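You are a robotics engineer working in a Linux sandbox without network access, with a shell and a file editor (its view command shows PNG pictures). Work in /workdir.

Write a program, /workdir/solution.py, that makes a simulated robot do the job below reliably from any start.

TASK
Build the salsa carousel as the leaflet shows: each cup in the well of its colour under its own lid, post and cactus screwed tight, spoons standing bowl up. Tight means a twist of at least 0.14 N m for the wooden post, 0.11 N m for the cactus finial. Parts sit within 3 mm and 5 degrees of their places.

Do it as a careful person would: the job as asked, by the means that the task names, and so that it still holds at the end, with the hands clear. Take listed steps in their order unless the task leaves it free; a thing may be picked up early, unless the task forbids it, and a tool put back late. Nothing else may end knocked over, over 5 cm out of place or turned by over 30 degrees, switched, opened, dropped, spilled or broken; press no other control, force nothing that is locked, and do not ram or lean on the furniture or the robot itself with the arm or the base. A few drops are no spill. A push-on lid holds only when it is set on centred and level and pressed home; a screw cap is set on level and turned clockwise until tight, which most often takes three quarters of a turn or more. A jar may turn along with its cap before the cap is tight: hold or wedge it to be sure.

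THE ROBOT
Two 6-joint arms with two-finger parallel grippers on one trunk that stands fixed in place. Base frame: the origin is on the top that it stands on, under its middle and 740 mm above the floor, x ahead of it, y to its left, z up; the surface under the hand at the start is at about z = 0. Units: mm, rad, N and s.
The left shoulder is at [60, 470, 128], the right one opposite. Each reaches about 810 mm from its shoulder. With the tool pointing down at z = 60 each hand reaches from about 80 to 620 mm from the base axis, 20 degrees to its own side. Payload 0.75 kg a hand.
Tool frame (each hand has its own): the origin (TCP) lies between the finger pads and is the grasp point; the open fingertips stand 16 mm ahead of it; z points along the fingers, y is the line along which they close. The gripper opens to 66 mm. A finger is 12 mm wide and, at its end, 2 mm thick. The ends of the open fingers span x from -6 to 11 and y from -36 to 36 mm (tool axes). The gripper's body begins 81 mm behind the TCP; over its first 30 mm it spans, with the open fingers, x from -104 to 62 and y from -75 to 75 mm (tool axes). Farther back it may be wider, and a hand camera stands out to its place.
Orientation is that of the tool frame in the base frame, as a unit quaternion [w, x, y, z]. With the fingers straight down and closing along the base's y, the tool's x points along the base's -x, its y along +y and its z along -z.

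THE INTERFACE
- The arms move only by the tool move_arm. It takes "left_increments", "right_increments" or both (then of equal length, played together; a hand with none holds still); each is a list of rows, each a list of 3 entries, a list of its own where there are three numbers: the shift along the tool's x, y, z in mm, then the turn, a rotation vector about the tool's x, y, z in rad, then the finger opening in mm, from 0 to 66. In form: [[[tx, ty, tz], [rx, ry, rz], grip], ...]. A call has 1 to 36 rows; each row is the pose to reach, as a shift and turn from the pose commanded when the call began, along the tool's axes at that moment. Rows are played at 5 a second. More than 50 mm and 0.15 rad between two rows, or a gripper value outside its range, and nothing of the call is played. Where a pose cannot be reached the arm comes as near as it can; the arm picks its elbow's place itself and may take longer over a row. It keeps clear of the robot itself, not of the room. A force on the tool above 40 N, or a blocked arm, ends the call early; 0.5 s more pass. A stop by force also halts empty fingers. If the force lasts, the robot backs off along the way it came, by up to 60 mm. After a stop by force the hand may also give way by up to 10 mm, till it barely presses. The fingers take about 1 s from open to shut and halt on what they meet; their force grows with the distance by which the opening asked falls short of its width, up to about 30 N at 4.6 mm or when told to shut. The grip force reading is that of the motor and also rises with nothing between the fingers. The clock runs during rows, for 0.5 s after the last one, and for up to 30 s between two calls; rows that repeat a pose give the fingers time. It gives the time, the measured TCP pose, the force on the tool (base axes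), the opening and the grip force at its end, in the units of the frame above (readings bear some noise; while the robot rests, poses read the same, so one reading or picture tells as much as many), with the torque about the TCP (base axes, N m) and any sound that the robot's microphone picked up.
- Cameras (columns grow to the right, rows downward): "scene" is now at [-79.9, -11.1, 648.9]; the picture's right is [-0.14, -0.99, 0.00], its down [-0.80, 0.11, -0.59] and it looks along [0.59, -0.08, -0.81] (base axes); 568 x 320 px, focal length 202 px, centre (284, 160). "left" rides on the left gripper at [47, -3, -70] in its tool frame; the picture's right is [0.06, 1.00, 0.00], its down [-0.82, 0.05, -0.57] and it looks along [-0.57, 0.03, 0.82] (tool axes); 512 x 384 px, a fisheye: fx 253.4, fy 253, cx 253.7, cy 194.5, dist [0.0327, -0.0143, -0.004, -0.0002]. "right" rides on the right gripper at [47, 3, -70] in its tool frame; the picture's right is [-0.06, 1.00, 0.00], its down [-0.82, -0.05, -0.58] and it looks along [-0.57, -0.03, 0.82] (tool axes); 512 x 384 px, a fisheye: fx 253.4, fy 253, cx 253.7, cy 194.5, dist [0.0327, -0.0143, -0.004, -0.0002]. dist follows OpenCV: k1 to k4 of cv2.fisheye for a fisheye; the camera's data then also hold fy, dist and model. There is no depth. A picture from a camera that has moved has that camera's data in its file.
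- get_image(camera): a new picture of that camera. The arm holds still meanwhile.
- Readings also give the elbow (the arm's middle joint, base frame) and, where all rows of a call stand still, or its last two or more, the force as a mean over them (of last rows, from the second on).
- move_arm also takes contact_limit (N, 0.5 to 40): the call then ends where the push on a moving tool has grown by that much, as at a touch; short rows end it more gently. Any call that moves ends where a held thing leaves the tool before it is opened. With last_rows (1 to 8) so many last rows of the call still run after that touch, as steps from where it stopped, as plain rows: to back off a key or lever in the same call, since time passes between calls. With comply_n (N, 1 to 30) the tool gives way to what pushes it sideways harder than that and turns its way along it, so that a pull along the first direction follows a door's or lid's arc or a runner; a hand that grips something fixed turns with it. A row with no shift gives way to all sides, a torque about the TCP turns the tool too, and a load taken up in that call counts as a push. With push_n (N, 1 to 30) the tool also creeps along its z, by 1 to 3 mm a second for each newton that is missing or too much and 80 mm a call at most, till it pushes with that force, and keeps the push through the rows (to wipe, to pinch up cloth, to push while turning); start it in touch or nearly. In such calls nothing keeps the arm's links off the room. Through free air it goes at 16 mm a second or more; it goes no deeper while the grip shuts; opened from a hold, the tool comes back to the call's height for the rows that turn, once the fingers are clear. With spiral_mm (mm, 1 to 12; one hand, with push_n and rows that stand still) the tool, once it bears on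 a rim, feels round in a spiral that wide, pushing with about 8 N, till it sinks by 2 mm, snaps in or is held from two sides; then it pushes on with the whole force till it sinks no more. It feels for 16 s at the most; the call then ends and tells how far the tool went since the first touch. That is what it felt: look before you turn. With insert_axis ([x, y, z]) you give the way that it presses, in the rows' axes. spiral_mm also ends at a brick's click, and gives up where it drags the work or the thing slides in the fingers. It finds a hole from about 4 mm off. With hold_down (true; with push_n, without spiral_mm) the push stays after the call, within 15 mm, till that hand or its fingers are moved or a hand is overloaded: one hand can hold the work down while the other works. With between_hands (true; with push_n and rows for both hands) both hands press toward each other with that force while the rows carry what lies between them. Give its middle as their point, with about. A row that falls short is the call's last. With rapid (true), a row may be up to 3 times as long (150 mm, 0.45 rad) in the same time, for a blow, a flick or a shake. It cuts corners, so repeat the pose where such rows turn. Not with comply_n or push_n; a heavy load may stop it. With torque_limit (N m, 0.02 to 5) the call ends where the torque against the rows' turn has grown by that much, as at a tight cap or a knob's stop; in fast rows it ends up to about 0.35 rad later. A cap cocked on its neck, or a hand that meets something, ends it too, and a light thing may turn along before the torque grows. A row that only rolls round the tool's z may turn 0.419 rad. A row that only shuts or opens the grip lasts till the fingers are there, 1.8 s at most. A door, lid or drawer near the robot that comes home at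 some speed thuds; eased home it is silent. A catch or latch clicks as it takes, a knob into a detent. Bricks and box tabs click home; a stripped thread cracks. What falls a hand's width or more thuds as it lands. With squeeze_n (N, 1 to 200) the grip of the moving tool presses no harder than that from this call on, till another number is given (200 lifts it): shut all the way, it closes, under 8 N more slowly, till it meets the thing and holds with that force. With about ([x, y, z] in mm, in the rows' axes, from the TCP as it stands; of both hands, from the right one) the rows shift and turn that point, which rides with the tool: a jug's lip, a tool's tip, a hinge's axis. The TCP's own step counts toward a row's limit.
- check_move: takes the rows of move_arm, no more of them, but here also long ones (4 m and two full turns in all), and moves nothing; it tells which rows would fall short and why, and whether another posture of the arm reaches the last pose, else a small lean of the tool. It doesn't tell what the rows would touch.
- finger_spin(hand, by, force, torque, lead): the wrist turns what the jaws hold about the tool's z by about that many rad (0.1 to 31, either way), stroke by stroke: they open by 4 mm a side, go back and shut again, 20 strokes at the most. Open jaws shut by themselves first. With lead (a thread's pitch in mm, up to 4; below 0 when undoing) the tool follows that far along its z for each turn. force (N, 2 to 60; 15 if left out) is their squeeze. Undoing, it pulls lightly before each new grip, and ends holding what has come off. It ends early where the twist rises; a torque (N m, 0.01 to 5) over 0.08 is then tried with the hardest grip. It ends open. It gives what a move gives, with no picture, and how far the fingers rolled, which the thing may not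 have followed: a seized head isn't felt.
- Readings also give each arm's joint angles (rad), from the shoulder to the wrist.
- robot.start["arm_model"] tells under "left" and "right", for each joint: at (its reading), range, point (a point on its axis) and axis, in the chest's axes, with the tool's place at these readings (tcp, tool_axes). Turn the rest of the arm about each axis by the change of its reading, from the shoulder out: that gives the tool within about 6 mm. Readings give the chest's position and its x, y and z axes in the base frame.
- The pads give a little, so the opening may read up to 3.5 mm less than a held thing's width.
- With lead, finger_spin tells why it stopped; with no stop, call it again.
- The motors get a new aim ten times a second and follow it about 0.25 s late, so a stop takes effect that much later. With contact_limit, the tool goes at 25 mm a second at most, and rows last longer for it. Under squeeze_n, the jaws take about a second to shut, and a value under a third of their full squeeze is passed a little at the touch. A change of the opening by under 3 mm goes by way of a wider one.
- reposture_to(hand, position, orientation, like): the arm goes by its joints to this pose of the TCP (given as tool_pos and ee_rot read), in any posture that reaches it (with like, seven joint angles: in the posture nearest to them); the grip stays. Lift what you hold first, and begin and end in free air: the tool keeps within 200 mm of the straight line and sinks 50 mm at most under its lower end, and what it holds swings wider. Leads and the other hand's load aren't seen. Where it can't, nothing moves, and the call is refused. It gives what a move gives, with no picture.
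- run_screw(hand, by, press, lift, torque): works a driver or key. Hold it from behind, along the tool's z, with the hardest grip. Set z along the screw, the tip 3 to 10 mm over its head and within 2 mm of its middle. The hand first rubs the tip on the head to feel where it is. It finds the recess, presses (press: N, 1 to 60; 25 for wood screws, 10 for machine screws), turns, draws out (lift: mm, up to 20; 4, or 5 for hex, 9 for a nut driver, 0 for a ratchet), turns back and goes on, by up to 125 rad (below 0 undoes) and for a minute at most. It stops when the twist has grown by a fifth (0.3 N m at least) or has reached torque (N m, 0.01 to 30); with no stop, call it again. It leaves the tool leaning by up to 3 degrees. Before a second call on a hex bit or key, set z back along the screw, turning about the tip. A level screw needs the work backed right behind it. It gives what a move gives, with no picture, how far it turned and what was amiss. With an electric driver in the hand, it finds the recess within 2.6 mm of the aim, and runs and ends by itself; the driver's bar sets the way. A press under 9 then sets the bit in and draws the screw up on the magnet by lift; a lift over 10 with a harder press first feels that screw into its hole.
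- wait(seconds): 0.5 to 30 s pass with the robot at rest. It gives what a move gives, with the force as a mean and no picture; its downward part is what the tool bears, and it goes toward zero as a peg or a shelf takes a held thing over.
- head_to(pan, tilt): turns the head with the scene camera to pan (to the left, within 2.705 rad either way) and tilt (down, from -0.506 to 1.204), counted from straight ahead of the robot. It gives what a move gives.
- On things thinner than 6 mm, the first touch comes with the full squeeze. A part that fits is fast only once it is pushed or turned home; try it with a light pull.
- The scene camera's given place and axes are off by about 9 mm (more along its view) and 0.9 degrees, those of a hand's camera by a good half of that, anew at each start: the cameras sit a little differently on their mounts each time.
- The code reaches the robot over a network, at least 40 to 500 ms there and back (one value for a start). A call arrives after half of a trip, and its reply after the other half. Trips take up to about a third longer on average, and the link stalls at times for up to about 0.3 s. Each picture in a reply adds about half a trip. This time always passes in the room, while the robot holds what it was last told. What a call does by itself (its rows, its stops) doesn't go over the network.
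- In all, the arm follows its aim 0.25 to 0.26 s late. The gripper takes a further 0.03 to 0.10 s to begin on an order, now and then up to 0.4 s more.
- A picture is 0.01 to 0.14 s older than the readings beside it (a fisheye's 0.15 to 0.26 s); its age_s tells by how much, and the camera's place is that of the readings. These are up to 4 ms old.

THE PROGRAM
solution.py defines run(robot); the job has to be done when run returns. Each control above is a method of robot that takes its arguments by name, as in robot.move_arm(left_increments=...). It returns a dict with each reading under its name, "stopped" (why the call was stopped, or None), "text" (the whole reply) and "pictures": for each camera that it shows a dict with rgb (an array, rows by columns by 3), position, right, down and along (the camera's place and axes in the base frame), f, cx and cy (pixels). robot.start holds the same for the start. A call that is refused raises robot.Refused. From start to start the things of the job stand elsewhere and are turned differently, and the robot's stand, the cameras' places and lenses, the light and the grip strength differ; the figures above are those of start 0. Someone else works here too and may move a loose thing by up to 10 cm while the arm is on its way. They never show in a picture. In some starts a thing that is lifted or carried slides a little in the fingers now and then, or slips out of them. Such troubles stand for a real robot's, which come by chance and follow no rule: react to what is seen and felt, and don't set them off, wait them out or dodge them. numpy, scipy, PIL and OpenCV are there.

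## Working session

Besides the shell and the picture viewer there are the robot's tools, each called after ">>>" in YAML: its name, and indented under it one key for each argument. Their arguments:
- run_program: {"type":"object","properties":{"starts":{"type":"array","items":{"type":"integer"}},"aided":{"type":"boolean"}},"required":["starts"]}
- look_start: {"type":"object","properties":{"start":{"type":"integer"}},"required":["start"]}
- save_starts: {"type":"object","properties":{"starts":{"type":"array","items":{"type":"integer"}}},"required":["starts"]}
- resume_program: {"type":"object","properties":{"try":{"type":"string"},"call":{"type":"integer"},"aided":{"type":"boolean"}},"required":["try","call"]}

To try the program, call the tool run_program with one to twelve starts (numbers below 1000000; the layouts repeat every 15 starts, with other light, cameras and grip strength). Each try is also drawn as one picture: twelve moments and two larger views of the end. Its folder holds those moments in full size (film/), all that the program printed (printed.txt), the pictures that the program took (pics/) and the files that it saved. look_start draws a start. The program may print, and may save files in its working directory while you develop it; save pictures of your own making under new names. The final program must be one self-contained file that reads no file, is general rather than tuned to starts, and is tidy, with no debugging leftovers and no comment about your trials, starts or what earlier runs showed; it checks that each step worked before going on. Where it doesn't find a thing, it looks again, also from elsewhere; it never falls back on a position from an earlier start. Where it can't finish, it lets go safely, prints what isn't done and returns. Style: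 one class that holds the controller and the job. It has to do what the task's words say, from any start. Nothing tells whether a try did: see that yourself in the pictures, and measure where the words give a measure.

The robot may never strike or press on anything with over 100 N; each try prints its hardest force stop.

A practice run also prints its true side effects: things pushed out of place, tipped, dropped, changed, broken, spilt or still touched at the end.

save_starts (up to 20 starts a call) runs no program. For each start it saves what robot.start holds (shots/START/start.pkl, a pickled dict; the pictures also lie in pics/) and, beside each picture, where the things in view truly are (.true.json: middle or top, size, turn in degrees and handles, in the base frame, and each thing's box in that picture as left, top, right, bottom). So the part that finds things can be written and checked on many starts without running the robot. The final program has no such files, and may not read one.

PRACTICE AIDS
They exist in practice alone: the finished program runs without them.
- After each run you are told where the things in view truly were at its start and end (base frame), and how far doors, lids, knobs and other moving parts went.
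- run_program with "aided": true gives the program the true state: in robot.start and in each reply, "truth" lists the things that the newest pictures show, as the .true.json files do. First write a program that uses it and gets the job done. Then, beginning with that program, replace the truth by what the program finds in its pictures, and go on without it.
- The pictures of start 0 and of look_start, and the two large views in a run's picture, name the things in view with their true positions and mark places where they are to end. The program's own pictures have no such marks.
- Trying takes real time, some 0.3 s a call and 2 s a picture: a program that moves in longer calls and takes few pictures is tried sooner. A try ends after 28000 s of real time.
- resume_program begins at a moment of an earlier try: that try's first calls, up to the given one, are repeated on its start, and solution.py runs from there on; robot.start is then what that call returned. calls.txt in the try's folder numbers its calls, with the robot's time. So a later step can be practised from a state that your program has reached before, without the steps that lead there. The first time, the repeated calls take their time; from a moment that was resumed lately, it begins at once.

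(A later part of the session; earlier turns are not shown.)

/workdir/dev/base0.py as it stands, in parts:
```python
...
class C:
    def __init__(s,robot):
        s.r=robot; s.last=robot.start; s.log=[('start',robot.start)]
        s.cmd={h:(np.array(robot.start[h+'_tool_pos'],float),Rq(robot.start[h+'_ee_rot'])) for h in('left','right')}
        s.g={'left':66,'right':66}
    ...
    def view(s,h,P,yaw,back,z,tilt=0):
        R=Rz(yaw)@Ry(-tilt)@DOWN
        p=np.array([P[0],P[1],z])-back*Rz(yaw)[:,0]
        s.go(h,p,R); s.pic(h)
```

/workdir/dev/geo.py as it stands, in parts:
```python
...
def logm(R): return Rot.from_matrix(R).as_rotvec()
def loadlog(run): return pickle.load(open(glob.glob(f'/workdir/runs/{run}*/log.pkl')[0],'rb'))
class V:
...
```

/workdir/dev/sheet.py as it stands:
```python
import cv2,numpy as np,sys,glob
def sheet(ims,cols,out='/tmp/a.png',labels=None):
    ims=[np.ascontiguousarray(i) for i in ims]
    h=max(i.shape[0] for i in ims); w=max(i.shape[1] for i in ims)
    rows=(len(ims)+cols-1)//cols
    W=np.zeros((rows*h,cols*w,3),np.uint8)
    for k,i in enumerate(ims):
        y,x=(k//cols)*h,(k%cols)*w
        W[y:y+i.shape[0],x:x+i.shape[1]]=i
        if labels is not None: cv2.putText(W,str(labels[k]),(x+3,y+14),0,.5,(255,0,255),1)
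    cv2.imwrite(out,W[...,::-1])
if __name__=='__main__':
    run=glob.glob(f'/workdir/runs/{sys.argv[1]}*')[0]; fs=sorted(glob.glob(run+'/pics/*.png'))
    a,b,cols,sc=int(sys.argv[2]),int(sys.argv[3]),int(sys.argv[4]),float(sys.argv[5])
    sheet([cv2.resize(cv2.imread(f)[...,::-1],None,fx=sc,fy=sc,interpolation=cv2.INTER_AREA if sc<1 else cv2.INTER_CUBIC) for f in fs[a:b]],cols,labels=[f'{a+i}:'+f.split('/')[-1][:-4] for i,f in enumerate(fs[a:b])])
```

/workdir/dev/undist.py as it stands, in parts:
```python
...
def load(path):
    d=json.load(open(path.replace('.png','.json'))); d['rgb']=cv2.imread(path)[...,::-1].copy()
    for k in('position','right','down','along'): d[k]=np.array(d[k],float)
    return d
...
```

View /tmp/a.png

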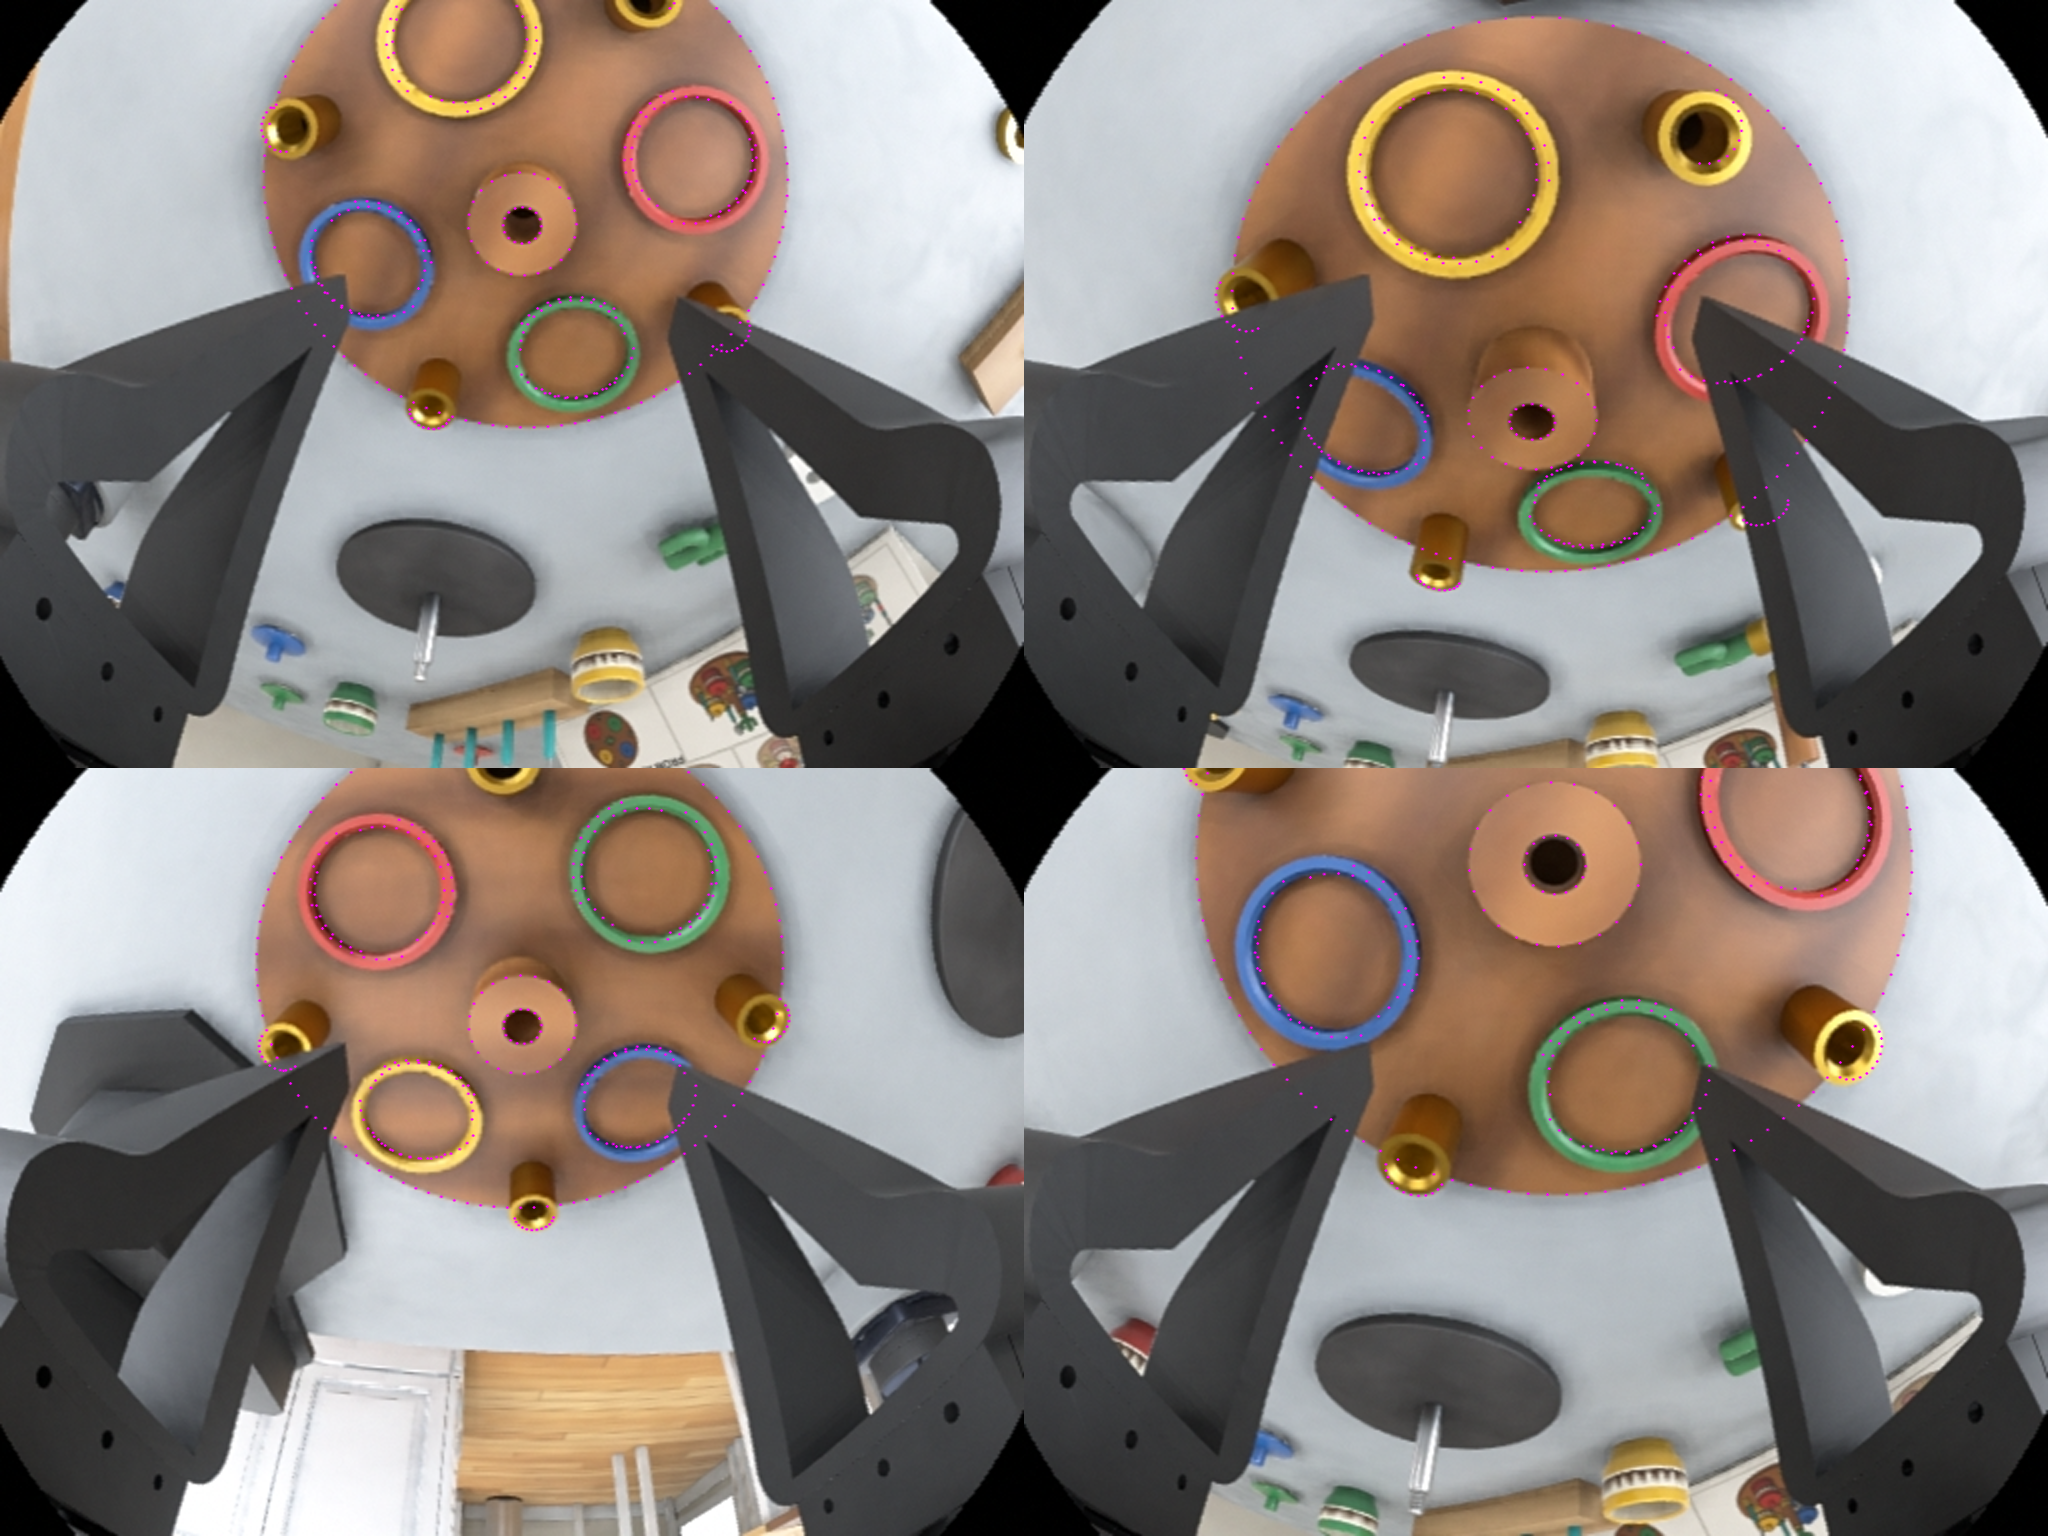

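```bash
cd /workdir/dev; cat > p0_geom.py <<'EOF'
"""Builds the salsa carousel with two arms, guided by the head and hand cameras."""
from types import SimpleNamespace

import cv2
import numpy as np
from scipy.spatial.transform import Rotation

# ---------------------------------------------------------------------------------------------
# Poses: 4 x 4 matrices in mm. A twist is (shift, rotation vector) about a given point.

UP = np.array([0.0, 0.0, 1.0])


def pose(position=(0, 0, 0), rotation=None):
    matrix = np.eye(4)
    matrix[:3, 3] = position
    if rotation is not None:
        matrix[:3, :3] = rotation
    return matrix


def turn(vector):
    return cv2.Rodrigues(np.asarray(vector, float).reshape(3, 1))[0]


def turn_vector(rotation):
    return Rotation.from_matrix(rotation).as_rotvec()


def turn_z(angle):
    return turn([0, 0, angle])


def inverse(matrix):
    return pose(-matrix[:3, :3].T @ matrix[:3, 3], matrix[:3, :3].T)


def apply(matrix, points):
    return np.asarray(points, float) @ matrix[:3, :3].T + matrix[:3, 3]


def twisted(matrix, twist, about=None):
    about = matrix[:3, 3] if about is None else about
    rotation = turn(twist[3:])
    return pose(about + rotation @ (matrix[:3, 3] - about) + twist[:3], rotation @ matrix[:3, :3])


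def twist_between(start, end):
    return np.r_[end[:3, 3] - start[:3, 3], turn_vector(end[:3, :3] @ start[:3, :3].T)]


def unit(vector):
    vector = np.asarray(vector, float)
    return vector / (np.linalg.norm(vector, axis=-1, keepdims=True) + 1e-12)


def align(source, target):
    """The smallest rotation that takes one direction to another."""
    axis = np.cross(source, target)
    return turn(unit(axis) * np.arctan2(np.linalg.norm(axis), np.dot(source, target)))


def wrap(angle, period=2 * np.pi):
    return (angle + period / 2) % period - period / 2


def heading(vector):
    return np.arctan2(vector[1], vector[0])


def level(angle):
    return np.array([np.cos(angle), np.sin(angle), 0.0])


def skew(v):
    return np.array([[0, -v[2], v[1]], [v[2], 0, -v[0]], [-v[1], v[0], 0.0]])

EOF
cat > eng.py <<'EOF'
from p0_geom import *
COLOURS = dict(table=(170,170,170), red=(200,75,75), yellow=(230,190,65), green=(70,145,85), blue=(65,105,185),
  wood=(180,120,78), hole=(45,28,15), brass=(215,170,50), tube=(130,80,15), white=(240,238,232), shade=(110,110,108), iron=(65,63,62), steel=(185,185,188),
  cream=(160,155,135), teal=(50,160,150), post=(175,115,65), cactus=(75,150,90), any=(0,0,0), rack=(175,140,90))
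MATERIAL={n:i for i,n in enumerate(COLOURS)}
OPP=np.array([[.25,.25,.25],[.71,-.71,0],[.41,.41,-.82]],np.float32)
PALETTE=np.array(list(COLOURS.values()),float)@OPP.T

def lathe(profile, position=(0,0,0), rotation=None):
    rz=np.array([p[:2] for p in profile],float); names=[]
    for p in profile[:-1]: names.append(p[2] if len(p)>2 else names[-1])
    mid=(rz[:,1].min()+rz[:,1].max())/2
    return SimpleNamespace(rz=rz,material=np.array([MATERIAL[n] for n in names]),pose=pose(position,rotation),middle=mid,bound=np.hypot(rz[:,0],rz[:,1]-mid).max())

def make_view(picture):
    axes=np.stack([picture['right'],picture['down'],picture['along']],1); u,_,vt=np.linalg.svd(axes)
    rgb=np.asarray(picture['rgb']).astype(np.float32)
    return SimpleNamespace(pose=pose(picture['position'],u@vt),rgb=rgb,image=rgb@OPP.T,focal=np.array([picture['f'],picture.get('fy',picture['f'])]),
        centre=np.array([picture['cx'],picture['cy']]),dist=picture['dist'] if picture.get('model')=='fisheye' else None,blind=np.zeros(rgb.shape[:2],bool))

def project(view,points):
    c=(points-view.pose[:3,3])@view.pose[:3,:3]
    if view.dist is None: return view.centre+view.focal*c[...,:2]/np.maximum(c[...,2:],1e-3)
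    r=np.hypot(c[...,0],c[...,1])+1e-9; th=np.arctan2(r,c[...,2]); k=view.dist; t2=th*th
    return view.centre+view.focal*c[...,:2]*(th*(1+t2*(k[0]+t2*(k[1]+t2*(k[2]+t2*k[3]))))/r)[...,None]

def rays(view,pixels):
    xy=(np.asarray(pixels,float)-view.centre)/view.focal; r=np.hypot(xy[...,0],xy[...,1])+1e-12
    th=np.arctan(r)
    if view.dist is not None:
        k=view.dist; th=r
        for _ in range(5): t2=th*th; th=r/(1+t2*(k[0]+t2*(k[1]+t2*(k[2]+t2*k[3]))))
    return np.concatenate([xy*(np.sin(th)/r)[...,None],np.cos(th)[...,None]],-1)@view.pose[:3,:3].T

def cast(origin,directions,scene):
    n=len(directions); depth=np.full(n,np.inf); material=np.zeros(n,int); owner=np.full(n,-1)
    for index,(body,where) in enumerate(scene):
        for piece in body:
            frame=where@piece.pose; o=(origin-frame[:3,3])@frame[:3,:3]
            to=frame[:3,3]+piece.middle*frame[:3,2]-origin; along=directions@to
            near=np.flatnonzero(to@to-along**2<piece.bound**2)
            if not len(near): continue
            d=directions[near]@frame[:3,:3]; dz=d[:,2:]
            (r0,z0),(r1,z1)=piece.rz[:-1].T,piece.rz[1:].T
            flat=z0==z1; k=(r1-r0)/np.where(flat,1,z1-z0); ro=r0+k*(o[2]-z0)
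            dd=(d[:,:2]**2).sum(1)[:,None]; od=(d[:,:2]@o[:2])[:,None]; oo=o[:2]@o[:2]
            a=dd-(k*dz)**2; b=od-ro*k*dz; c=oo-ro**2
            with np.errstate(all='ignore'):
                root=np.sqrt(b*b-a*c); t=np.full(a.shape,np.inf)
                for s in ((-b-root)/a,(-b+root)/a):
                    t=np.where((s>0)&(s<t)&((o[2]+s*dz-z0)*(o[2]+s*dz-z1)<=0),s,t)
                s=(z0-o[2])/dz; r=np.sqrt(oo+2*s*od+s*s*dd)
                t=np.where(flat,np.where((s>0)&((r-r0)*(r-r1)<=0),s,np.inf),t)
            first=t.argmin(1); t=t.min(1); closer=t<depth[near]; near=near[closer]
            depth[near]=t[closer]; material[near]=piece.material[first[closer]]; owner[near]=index
    return material,owner,depth

def contour(view,body,where,spacing=4.,counts=None):
    """points and tangents (body frame) that may show as edges"""
    points=[];tangents=[]; eye=apply(inverse(where),view.pose[:3,3]); used=[]; it=iter(counts or ())
    def count(x):
        used.append(next(it) if counts else int(x)); return used[-1]
    for piece in body:
        o=apply(inverse(piece.pose),eye); step=spacing*np.linalg.norm(o-[0,0,piece.middle])/view.focal[0]
        P=[];T=[]
        for r,z in piece.rz:
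            if r>0:
                n=count(np.clip(2*np.pi*r/step,12,160)); a=np.arange(n)*2*np.pi/n
                P.append(np.stack([r*np.cos(a),r*np.sin(a),np.full(n,z)],1)); T.append(np.stack([-np.sin(a),np.cos(a),0*a],1))
        for (r0,z0),(r1,z1) in zip(piece.rz[:-1],piece.rz[1:]):
            if z0==z1: continue
            k=(r1-r0)/(z1-z0); c=(r0+k*(o[2]-z0))/(np.hypot(o[0],o[1])+1e-9)
            n=count(np.clip(np.hypot(r1-r0,z1-z0)/step+.7,0,60) if abs(c)<1 else 0)
            if n==0: continue
            s=((np.arange(n)+.5)/n)[:,None]
            for side in(-1,1):
                e=level(heading(o)+side*np.arccos(np.clip(c,-1,1))); a,b=r0*e+z0*UP,r1*e+z1*UP
                P.append(a+s*(b-a)); T.append(np.tile(unit(b-a),(n,1)))
        points.append(apply(piece.pose,np.vstack(P))); tangents.append(np.vstack(T)@piece.pose[:3,:3].T)
    return np.vstack(points),np.vstack(tangents),used

def visible(view,pixels):
    h,w=view.blind.shape; x,y=pixels[...,0],pixels[...,1]
    return (x>2)&(x<w-3)&(y>2)&(y<h-3)&~view.blind[np.clip(y,0,h-1).astype(int),np.clip(x,0,w-1).astype(int)]

def model_edges(view,body,where,others=(),spacing=4.):
    P,T,used=contour(view,body,where,spacing); W=apply(where,P); uv=project(view,W)
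    idx=np.flatnonzero(visible(view,uv)); W=W[idx]; uv=uv[idx]
    tg=unit(project(view,W+.05*T[idx]@where[:3,:3].T)-uv); n=np.stack([tg[:,1],-tg[:,0]],1)
    eye=view.pose[:3,3]
    m,own,depth=(a.reshape(2,-1) for a in cast(eye,rays(view,np.vstack([uv-.15*n,uv+.15*n])),[(body,where),*others]))
    step=PALETTE[m[1]]-PALETTE[m[0]]; dist=np.linalg.norm(W-eye,axis=1)
    ok=(np.linalg.norm(step,axis=1)>18)&(own==0).any(0)&(depth.min(0)>dist-3.5)&(m!=MATERIAL['any']).all(0)
    return SimpleNamespace(index=idx[ok],points=P[idx[ok]],normal=n[ok],step=unit(step[ok]),counts=used,material=m[:,ok])

def seek(view,uv,normal,step,reach):
    """offset along the normal of the best edge, and its strength"""
    pitch=.5 if reach<5 else 1.; k=np.arange(-reach-2*pitch,reach+2.01*pitch,pitch); tg=np.stack([-normal[:,1],normal[:,0]],1); prof=0
    line=uv[:,None]+k[None,:,None]*normal[:,None]
    for a in(-1,0,1):
        m=(line+a*tg[:,None]).astype(np.float32)
        prof=prof+cv2.remap(view.image,m[...,0],m[...,1],cv2.INTER_CUBIC,borderMode=cv2.BORDER_REPLICATE)/3
    grad=(prof[:,2:]-prof[:,:-2])/(2*pitch); g=np.einsum('nkc,nc->nk',grad,step); k=k[1:-1]
    g=np.where(g>0,g*g/(np.linalg.norm(grad,axis=2)+1e-6),0)
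    peak=(g[:,1:-1]>=g[:,2:])&(g[:,1:-1]>g[:,:-2])&visible(view,line[:,2:-2])
    score=np.where(peak,g[:,1:-1]*np.exp(-.5*(k[1:-1]/reach)**2),0); i=score.argmax(1)+1; r=np.arange(len(uv))
    a,b,c=g[r,i-1],g[r,i],g[r,i+1]
    return k[i]+.5*pitch*np.clip((a-c)/np.minimum(a-2*b+c,-1e-6),-1,1),score.max(1)

def jacobian(view,points,normal,about):
    uv=project(view,points); G=np.stack([((project(view,points+.01*e)-uv)*normal).sum(1)*100 for e in np.eye(3)],1)
    return uv,np.hstack([G,np.cross(points-about,G)])

def fit(view,body,where,spread,others=(),reaches=(12,8,5,3,2),thr=3.):
    """spread: 6x6 covariance of the twist about the body's origin"""
    first=where; prior=np.linalg.inv(spread); info=np.zeros((6,6)); share=0; n=0
    for reach in reaches:
        e=model_edges(view,body,where,others)
        n=len(e.points)
        if n<8: break
        uv=project(view,apply(where,e.points)); off,strength=seek(view,uv,e.normal,e.step,reach); target=uv+off[:,None]*e.normal
        base=np.clip(strength/thr-1,0,1); 
        for scale in (reach/2,reach/3,reach/4):
            uv,J=jacobian(view,apply(where,e.points),e.normal,where[:3,3]); r=((target-uv)*e.normal).sum(1)
            w=base/(1+(r/scale)**2)/(2*scale)**2; info=J.T@(J*w[:,None])
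            where=twisted(where,np.linalg.solve(info+prior,J.T@(w*r)-prior@twist_between(first,where)))
        share=np.mean((base>.5)&(abs(r)<1.2))
    return SimpleNamespace(pose=where,info=info,share=share,count=n)
EOF
cat > dv.py <<'EOF'
from eng import *
import pickle,glob
from sheet import sheet
from scipy.optimize import least_squares
np.set_printoptions(precision=2,suppress=True,linewidth=200)
def Rq(q): return Rotation.from_quat([q[1],q[2],q[3],q[0]]).as_matrix()
def loadlog(run): return pickle.load(open(glob.glob(f'/workdir/runs/{run}*/log.pkl')[0],'rb'))
def views(run):
    vs=[]
    for e in loadlog(run):
        if e[0]=='pic':
            v=make_view(e[2]); v.o=e[3]; v.h=e[1]; v.pose0=v.pose.copy(); v.truth=e[4]; vs.append(v)
            if v.h!='scene': v.tool=pose(v.o[v.h+'_tool_pos'],Rq(v.o[v.h+'_ee_rot'])); v.q=np.array(v.o[v.h+'_joint angles']); v.w=v.o[v.h+'_gripper_width']
    for h in('left','right'):
        u=[v for v in vs if v.h==h and v.w>64]
        if len(u)>5:
            d=np.mean([(v.rgb.max(2)<130)&(np.ptp(v.rgb,axis=2)<22) for v in u],0)>.75; m=cv2.dilate(d.astype(np.uint8),np.ones((7,7)))>0
            for v in u: v.blind=m
    return vs
def draw(v,scene,sc=2,crop=None,sp=4.):
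    im=cv2.resize(v.rgb.astype(np.uint8),None,fx=sc,fy=sc,interpolation=cv2.INTER_CUBIC); U=[]
    for i,(b,w) in enumerate(scene):
        e=model_edges(v,b,w,scene[:i]+scene[i+1:],sp); U.append(project(v,apply(w,e.points)))
    uv=(np.vstack(U)+.5)*sc-.5
    for u in uv: cv2.circle(im,(int(u[0]*16),int(u[1]*16)),14,(255,0,255),-1,cv2.LINE_AA,4)
    if crop and len(uv):
        c=((uv.max(0)+uv.min(0))/2).astype(int); x=int(np.clip(c[0]-crop,0,im.shape[1]-2*crop)); y=int(np.clip(c[1]-crop,0,im.shape[0]-2*crop)); im=im[y:y+2*crop,x:x+2*crop]
    return im
def cov(p,r): return np.diag(np.r_[np.ones(3)*p,np.radians(np.ones(3)*r)]**2)
def bundle(vs,model,par,free,reaches,sig=(10,4),thr=4,ps=3.):
    """model(par)->scene ; camera poses free (prior about the tcp)"""
    for reach in reaches:
        sc=model(par); x0=np.array([par[k] for k in free],float); nf=len(free)
        scs=[model({**par,k:par[k]+.01}) for k in free]; H=np.zeros((nf+6*len(vs),)*2); data=[]
        for iv,v in enumerate(vs):
            Js=[];rs=[];ws=[]; tcp=(v.pose@inverse(v.pose0)@v.tool)[:3,3]
            for i,(b,w) in enumerate(sc):
                e=model_edges(v,b,w,sc[:i]+sc[i+1:],3.)
                if len(e.points)<5: continue
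                W=apply(w,e.points); uv,J=jacobian(v,W,e.normal,tcp); off,st=seek(v,uv,e.normal,e.step,reach)
                Jp=np.zeros((len(W),nf))
                for k,s2 in enumerate(scs):
                    Jp[:,k]=(J[:,:3]*(apply(s2[i][1],contour(v,s2[i][0],s2[i][1],3.,e.counts)[0][e.index])-W)).sum(1)/.01
                Js.append(np.hstack([Jp,-J])); rs.append(off); ws.append(np.clip(st/thr-1,0,1))
            data.append((np.vstack(Js),np.concatenate(rs),np.concatenate(ws),tcp) if Js else (np.zeros((0,nf+6)),np.zeros(0),np.zeros(0),tcp))
        x=np.zeros(len(H))
        for scale in (reach/2,reach/3,reach/4,reach/5):
            H[:]=0; g=np.zeros(len(H)); H[range(nf),range(nf)]=1/ps**2; res=[]
            for iv,(v,(J,r,w0,tcp)) in enumerate(zip(vs,data)):
                ix=np.r_[np.arange(nf),nf+6*iv+np.arange(6)].astype(int); rr=r-J@x[ix]; w=w0/(1+(rr/scale)**2)/(2*scale)**2; res.append(rr[w0>.5])
                H[np.ix_(ix,ix)]+=J.T@(J*w[:,None]); g[ix]+=J.T@(w*r)
                if sig is None: H[ix[nf:],ix[nf:]]+=1e12; continue
                P=np.linalg.inv(cov(*sig)); H[np.ix_(ix[nf:],ix[nf:])]+=P; g[ix[nf:]]-=P@twist_between(getattr(v,'prior',v.tool),v.pose@inverse(v.pose0)@v.tool)
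            x=np.linalg.solve(H,g)
        par.update(zip(free,x0+x[:nf]))
        for iv,v in enumerate(vs): v.pose=twisted(v.pose,x[nf+6*iv:][:6],data[iv][3])
    S=np.sqrt(np.diag(np.linalg.inv(H)))
    for iv,v in enumerate(vs): v.sd=S[nf+6*iv:][:6]; v.res=np.median(abs(res[iv])) if len(res[iv]) else 0
    print('med',np.median(abs(np.concatenate(res))).round(3),' '.join(f'{k}={par[k]:.2f}({S[i]:.2f})' for i,k in enumerate(free)))
def err(v):
    t=twist_between(v.tool,v.pose@inverse(v.pose0)@v.tool); return np.r_[t[:3],np.degrees(t[3:])]
def report(vs):
    for v in vs: print(v.q[[0,1,3,4,5,6]],'err',err(v),'sd',v.sd[:3].max().round(1),np.degrees(v.sd[3:].max()).round(2),'res',round(v.res,2))
EOF
cat > fit_tt.py <<'EOF'
from dv import *
vs=views('004'); tv=vs[:11]
par=dict(zd=10,rh=18,zh=34,hole=6.3,Rw=66,ro=27,ri=22,rt=23,zw=14,Rs=88,so=9,si=5.5,sc=7,zs=34,yaw=99)
def tt(p):
    b=[lathe([(p['hole'],0,'wood'),(105,0),(105,p['zd']),(p['rh'],p['zd']),(p['rh'],p['zh']),(p['hole'],p['zh'],'hole'),(p['hole'],0)])]
    for k,c in enumerate(['yellow','blue','green','red']):
        b.append(lathe([(p['ro'],p['zd'],c),(p['ro'],p['zw']),(p['rt'],p['zw']),(p['ri'],p['zd'])],p['Rw']*level(np.pi/4+k*np.pi/2)))
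        b.append(lathe([(p['so'],p['zd'],'tube'),(p['so'],p['zs'],'brass'),(p['sc'],p['zs']),(p['si'],p['zs']-2,'hole'),(p['si'],p['zd'])],p['Rs']*level(k*np.pi/2)))
    return b
model=lambda p:[(tt(p),pose([172,283,0],turn_z(np.radians(p['yaw']))))]
bundle(tv,model,par,[],[20,12,8,5])
bundle(tv,model,par,['zd','rh','hole','Rw','ro','ri','rt','zw','Rs','so','si','zs'],[4,3,3,2,2,2])
report(tv)
sheet([draw(v,model(par),3,500) for v in (tv[2],tv[9])],2)
EOF
time python3 fit_tt.py
```

```text
med 1.056 
med 0.205 zd=10.54(0.17) rh=18.00(3.00) hole=6.42(0.04) Rw=67.38(0.03) ro=28.08(0.02) ri=23.25(0.02) rt=23.75(0.04) zw=14.91(0.17) Rs=86.38(0.04) so=10.52(0.02) si=5.92(0.03) zs=33.70(0.17)
[ 1.03 -0.46  2.1  -0.    1.49 -0.01] err [-2.2   3.89  6.52 -1.    2.74  0.48] sd 0.5 0.14 res 0.15
[ 1.04 -0.41  2.33 -0.    1.21 -0.01] err [-1.59  3.79  7.08 -0.83  2.75  1.01] sd 0.2 0.09 res 0.16
[ 1.04 -0.45  2.56 -0.    1.03 -0.01] err [-1.34  3.17  6.5  -0.73  2.61  1.35] sd 0.2 0.06 res 0.24
[ 1.11 -0.45  2.38 -0.    1.2   1.11] err [-1.42  4.4   5.87 -0.66  2.29  0.94] sd 0.2 0.08 res 0.18
[ 1.11 -0.38  2.32 -0.    1.19  2.15] err [-1.57  4.62  6.1  -0.19  1.84  1.  ] sd 0.2 0.09 res 0.22
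[ 0.95 -0.43  2.36 -0.    1.21 -1.13] err [-1.84  3.34  6.23 -0.51  3.01  0.99] sd 0.2 0.08 res 0.22
[ 0.96 -0.37  2.32 -0.    1.2  -2.17] err [-2.15  3.27  6.27  0.04  2.57  0.99] sd 0.2 0.09 res 0.27
[ 1.03 -0.4   2.33 -0.    1.2  -1.06] err [-1.97  4.    6.17 -0.34  2.97  0.98] sd 0.2 0.08 res 0.21
[ 1.03 -0.4   2.34 -0.01  1.2  -0.01] err [-1.9   3.91  6.11 -0.81  2.76  1.04] sd 0.2 0.08 res 0.17
[ 1.04 -0.15  2.3  -0.01  1.   -0.  ] err [-0.41  4.13  6.17 -0.62  2.6   1.45] sd 0.2 0.07 res 0.25
[ 1.04 -0.03  1.95 -0.    1.57 -0.01] err [-0.15  1.38  6.8  -0.64  2.99  1.15] sd 0.3 0.12 res 0.21
real	0m10.448s
user	0m9.749s
sys	0m0.586s
```

View /tmp/a.png

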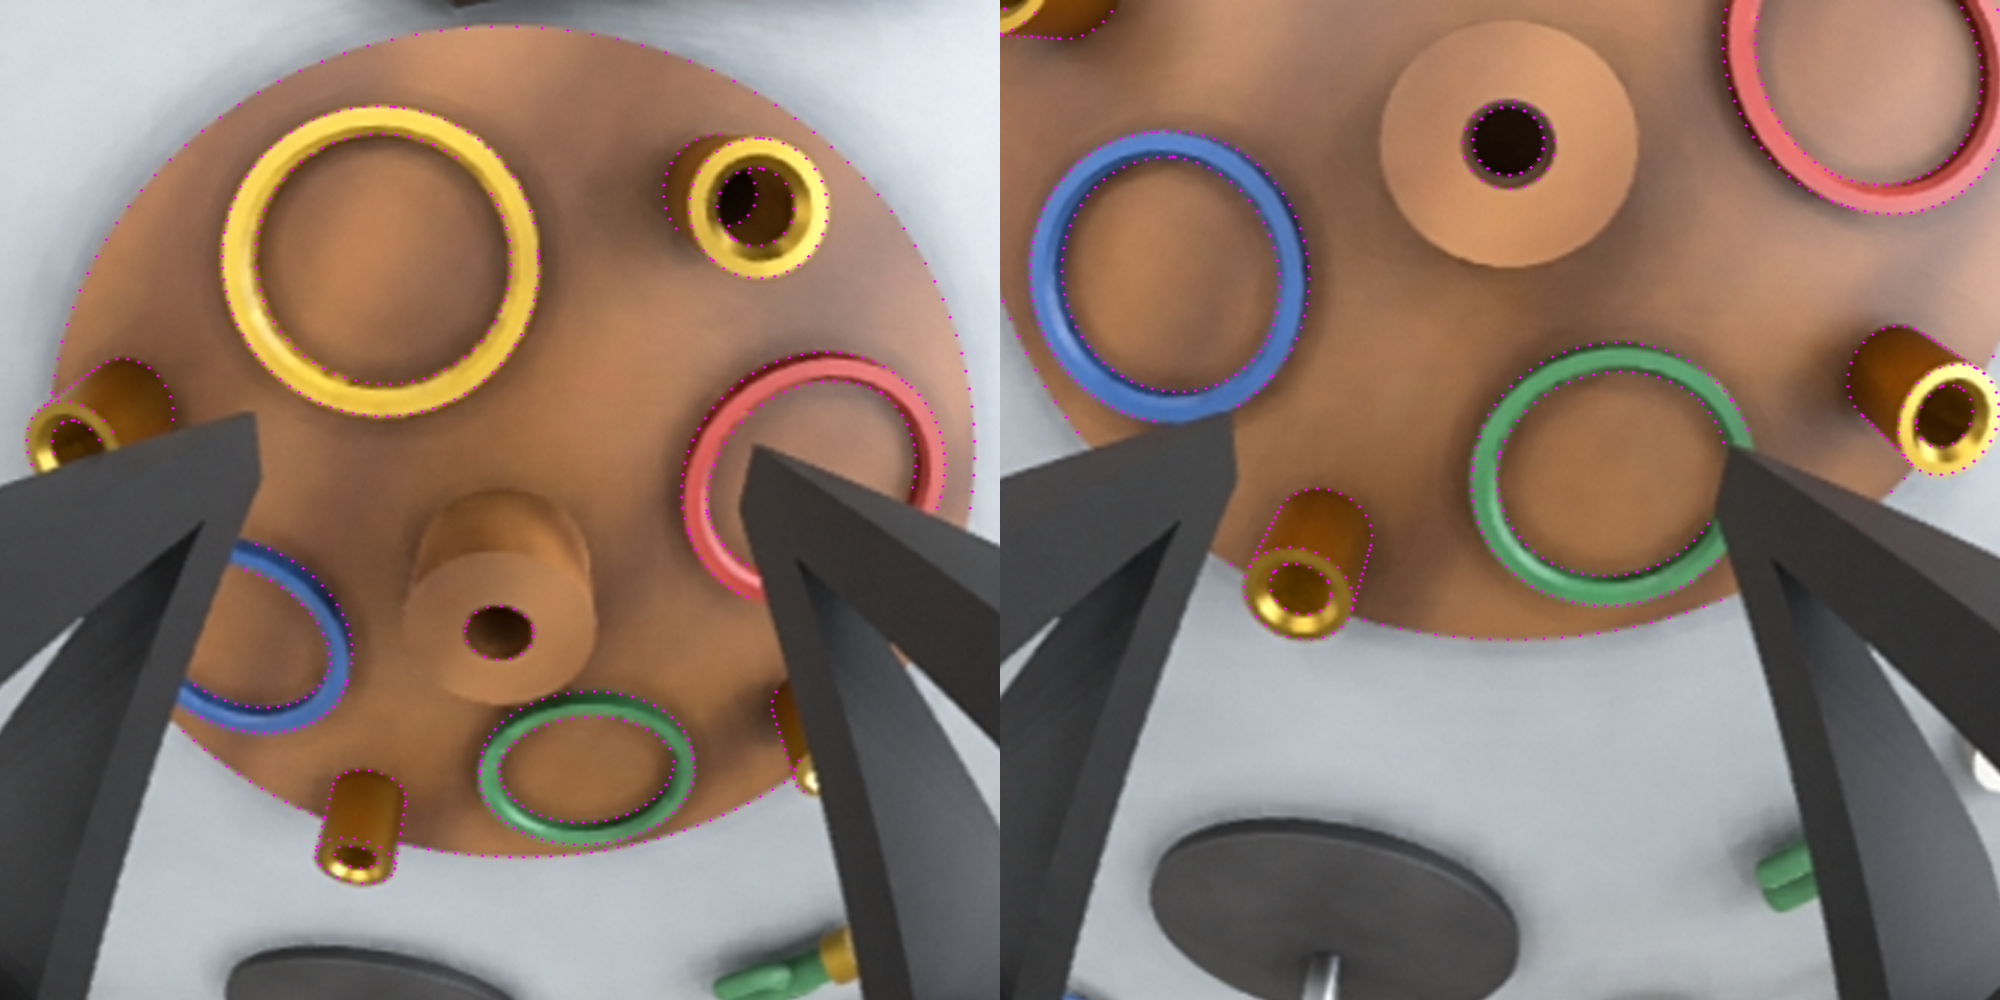

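```bash
cd /workdir/dev; cat > models0.py <<'EOF'
from dv import *
def tt():
    b=[lathe([(6.4,0,'wood'),(105,0),(105,10),(18,10),(18,34),(6.4,34,'hole'),(6.4,0)])]
    for k,c in enumerate(['yellow','blue','green','red']):
        b.append(lathe([(28,10,c),(28,14.4),(23.7,14.4),(23.25,10)],67.3*level(np.pi/4+k*np.pi/2)))
        b.append(lathe([(10.5,10,'tube'),(10.5,33.4,'brass'),(7.5,33.4),(5.9,31.5,'hole'),(5.9,10)],86.3*level(k*np.pi/2)))
    return b
TT=tt()
def foot(p): return [lathe([(70,0,'iron'),(70,p['zf']),(p['rs'],p['zf'],'steel'),(p['rs'],p['zsh']),(p['rt'],p['zsh']),(p['rt'],77),(0,77)])]
def ring(p): return [lathe([(p['rhole'],0,'white'),(27,0),(27,8),(p['rhole'],8,'shade'),(p['rhole'],0)])]
def collar(p): return [lathe([(p['chole'],0,'tube'),(14,0),(14,8,'brass'),(p['chole'],8,'hole'),(p['chole'],0)])]
def cup(p,c): return [lathe([(0,0,c),(p['c0'],0),(p['c1'],5),(p['c2'],12),(p['c3'],p['b0'],'any'),(p['c4'],27,'cream'),(p['c4'],p['b1'],c),(p['c5'],44),(p['c6'],46),(p['c7'],p['zi'],'cream'),(p['c7']-1,25),(17,5),(0,5)])]
def lid(p,c): return [lathe([(0,0,c),(p['l0'],0),(p['l0'],p['lz0']),(p['l1'],p['lz0']),(p['l1'],p['lz1']),(p['lk'],p['lz2']),(p['lk'],26.5),(p['lk']-1.5,28),(0,28)])]
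par=dict(zf=8,rs=6,zsh=62,rt=4,rhole=6.4,chole=6.4,c0=20,c1=21,c2=24,c3=27,c4=27.5,c5=28,c6=27,c7=24.5,zi=45,b0=20,b1=33,l0=22,lz0=5,l1=28,lz1=8,lk=7.5,lz2=12)
EOF
cat > fit2.py <<'EOF'
from models0 import *
vs=views('004')
for v in vs:
    d=np.r_[-1,3,6,np.radians([-.5,2.7,1])] if v.h=='left' else np.zeros(6)
    v.pose=twisted(v.pose,d,v.tool[:3,3])
T={t['name']:t for t in __import__('json').load(open('../shots/0/pics/000_scene.true.json'))['things']}
def at(n): return pose([*T[n]['centre'][:2],0],turn_z(np.radians(T[n]['yaw'])))
def model(p):
    s=[(TT,at('wooden turntable')),(foot(p),at('carousel foot')),(collar(p),at('brass collar'))]
    for c in('red','green','blue','yellow'): s+=[(cup(p,c),at(c+' salsa cup')),(lid(p,c),at(c+' cup lid'))]
    return s
use=vs[:17]+vs[29:]
bundle(use,model,par,[],[25,20,12,8,5,4])
report(use)
pickle.dump([v.pose for v in vs],open('/tmp/p004.pkl','wb'))
sheet([draw(v,model(par),1) for v in use[11:]],5)
EOF
time python3 fit2.py
```

```text
med 0.366 
[ 1.03 -0.46  2.1  -0.    1.49 -0.01] err [-0.95  2.61  5.99 -0.65  3.09  0.32] sd 0.5 0.14 res 0.3
[ 1.04 -0.41  2.33 -0.    1.21 -0.01] err [-0.65  3.15  6.56 -0.55  3.17  0.87] sd 0.2 0.1 res 0.33
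[ 1.04 -0.45  2.56 -0.    1.03 -0.01] err [-1.1   2.87  6.13 -0.51  2.76  1.3 ] sd 0.1 0.1 res 0.32
[ 1.11 -0.45  2.38 -0.    1.2   1.11] err [-1.21  4.13  5.27 -0.54  2.37  0.9 ] sd 0.3 0.14 res 0.24
[ 1.11 -0.38  2.32 -0.    1.19  2.15] err [-1.49  4.74  5.44 -0.23  1.85  1.01] sd 0.3 0.14 res 0.26
[ 0.95 -0.43  2.36 -0.    1.21 -1.13] err [-2.05  2.6   5.79 -0.19  2.92  0.91] sd 0.3 0.13 res 0.34
[ 0.96 -0.37  2.32 -0.    1.2  -2.17] err [-1.96  2.85  5.5   0.22  2.69  0.89] sd 0.3 0.13 res 0.32
[ 1.03 -0.4   2.33 -0.    1.2  -1.06] err [-2.09  3.16  5.69  0.05  2.9   0.91] sd 0.3 0.12 res 0.33
[ 1.03 -0.4   2.34 -0.01  1.2  -0.01] err [-1.11  3.3   5.58 -0.54  3.13  0.92] sd 0.2 0.1 res 0.34
[ 1.04 -0.15  2.3  -0.01  1.   -0.  ] err [-0.    3.9   5.43 -0.43  2.92  1.35] sd 0.1 0.08 res 0.35
[ 1.04 -0.03  1.95 -0.    1.57 -0.01] err [-0.12  1.39  6.06 -0.66  3.05  1.03] sd 0.3 0.12 res 0.3
[ 1.12  0.41  1.22 -0.    1.51  0.07] err [ 0.05  4.28  6.29 -0.19  2.9   0.21] sd 0.4 0.12 res 0.29
[ 1.12  0.44  1.32 -0.    1.37  0.07] err [ 0.69  4.15  6.27 -0.17  2.91  0.49] sd 0.3 0.08 res 0.35
[ 1.12  0.37  1.61 -0.    1.18  0.07] err [1.01 3.85 6.54 0.06 3.1  1.11] sd 0.4 0.14 res 0.34
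[ 1.15  0.17  2.07 -0.1   0.49  0.19] err [ 2.67  8.64  3.33 -0.09  2.29  1.58] sd 0.4 0.11 res 0.42
[ 1.16  0.41  1.36 -0.01  1.37  1.15] err [ 1.67  5.31  5.36 -0.69  2.31  0.2 ] sd 0.3 0.1 res 0.37
[ 1.09  0.41  1.37 -0.01  1.37 -1.  ] err [-0.5   4.36  5.18 -0.04  3.02  0.67] sd 0.2 0.07 res 0.52
[ 1.48  0.13  1.7  -0.01  1.32 -0.08] err [-12.31   9.77  -4.2    2.18   2.88  -2.56] sd 0.4 0.15 res 0.4
[ 1.48  0.17  1.85 -0.01  1.11 -0.08] err [-11.85  11.15  -3.98   2.21   2.73  -2.94] sd 0.3 0.11 res 0.5
[ 1.47  0.13  2.05 -0.01  0.98 -0.09] err [-11.34  11.8   -4.79   2.21   2.68  -3.19] sd 0.2 0.08 res 0.48
[ 1.44 -0.07  2.4   0.13  0.39 -0.26] err [-6.46 14.38 -0.1   2.35  2.45 -3.32] sd 0.3 0.11 res 0.46
[ 1.46 -0.05  1.9  -0.01  1.28 -0.1 ] err [-13.18  10.91  -4.92   2.33   2.78  -2.55] sd 0.5 0.15 res 0.41
[ 1.15 -0.01  1.93 -0.01  1.21  0.1 ] err [-7.04 12.36 -4.82  3.12  2.06 -2.74] sd 0.3 0.1 res 0.54
[ 1.15  0.06  2.06 -0.01  1.    0.1 ] err [-6.61 12.32 -5.2   3.05  1.99 -3.22] sd 0.2 0.08 res 0.47
[ 1.2  -0.18  2.54 -0.19  0.36  0.31] err [-4.92 14.37  0.25  1.08  0.37 -3.68] sd 0.4 0.16 res 1.28
[ 1.16 -0.19  2.01 -0.01  1.31  0.11] err [-8.22 12.03 -6.08  3.17  1.96 -2.41] sd 0.4 0.13 res 0.53
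[0.79 0.31 1.34 0.   1.49 0.78] err [-0.01  9.16 -5.45  3.46  0.4  -2.31] sd 0.8 0.27 res 0.41
[0.81 0.32 1.51 0.   1.3  0.81] err [ 0.91 10.62 -4.41  3.21  0.51 -2.81] sd 0.5 0.29 res 0.52
[ 0.96  0.22  1.81 -0.44  0.92  1.2 ] err [ 0.39 10.29 -3.13  3.04  0.86 -2.91] sd 0.6 0.39 res 0.5
[ 0.81  0.28  1.39 -0.    1.46  0.8 ] err [ 0.32  9.56 -5.28  3.4   0.43 -2.36] sd 0.7 0.27 res 0.52
[ 0.68  0.28  1.4   0.    1.47 -0.54] err [-3.89 10.72 -5.41  3.26  0.92 -2.28] sd 0.5 0.13 res 0.4
real	0m16.725s
user	0m16.444s
sys	0m0.584s
```

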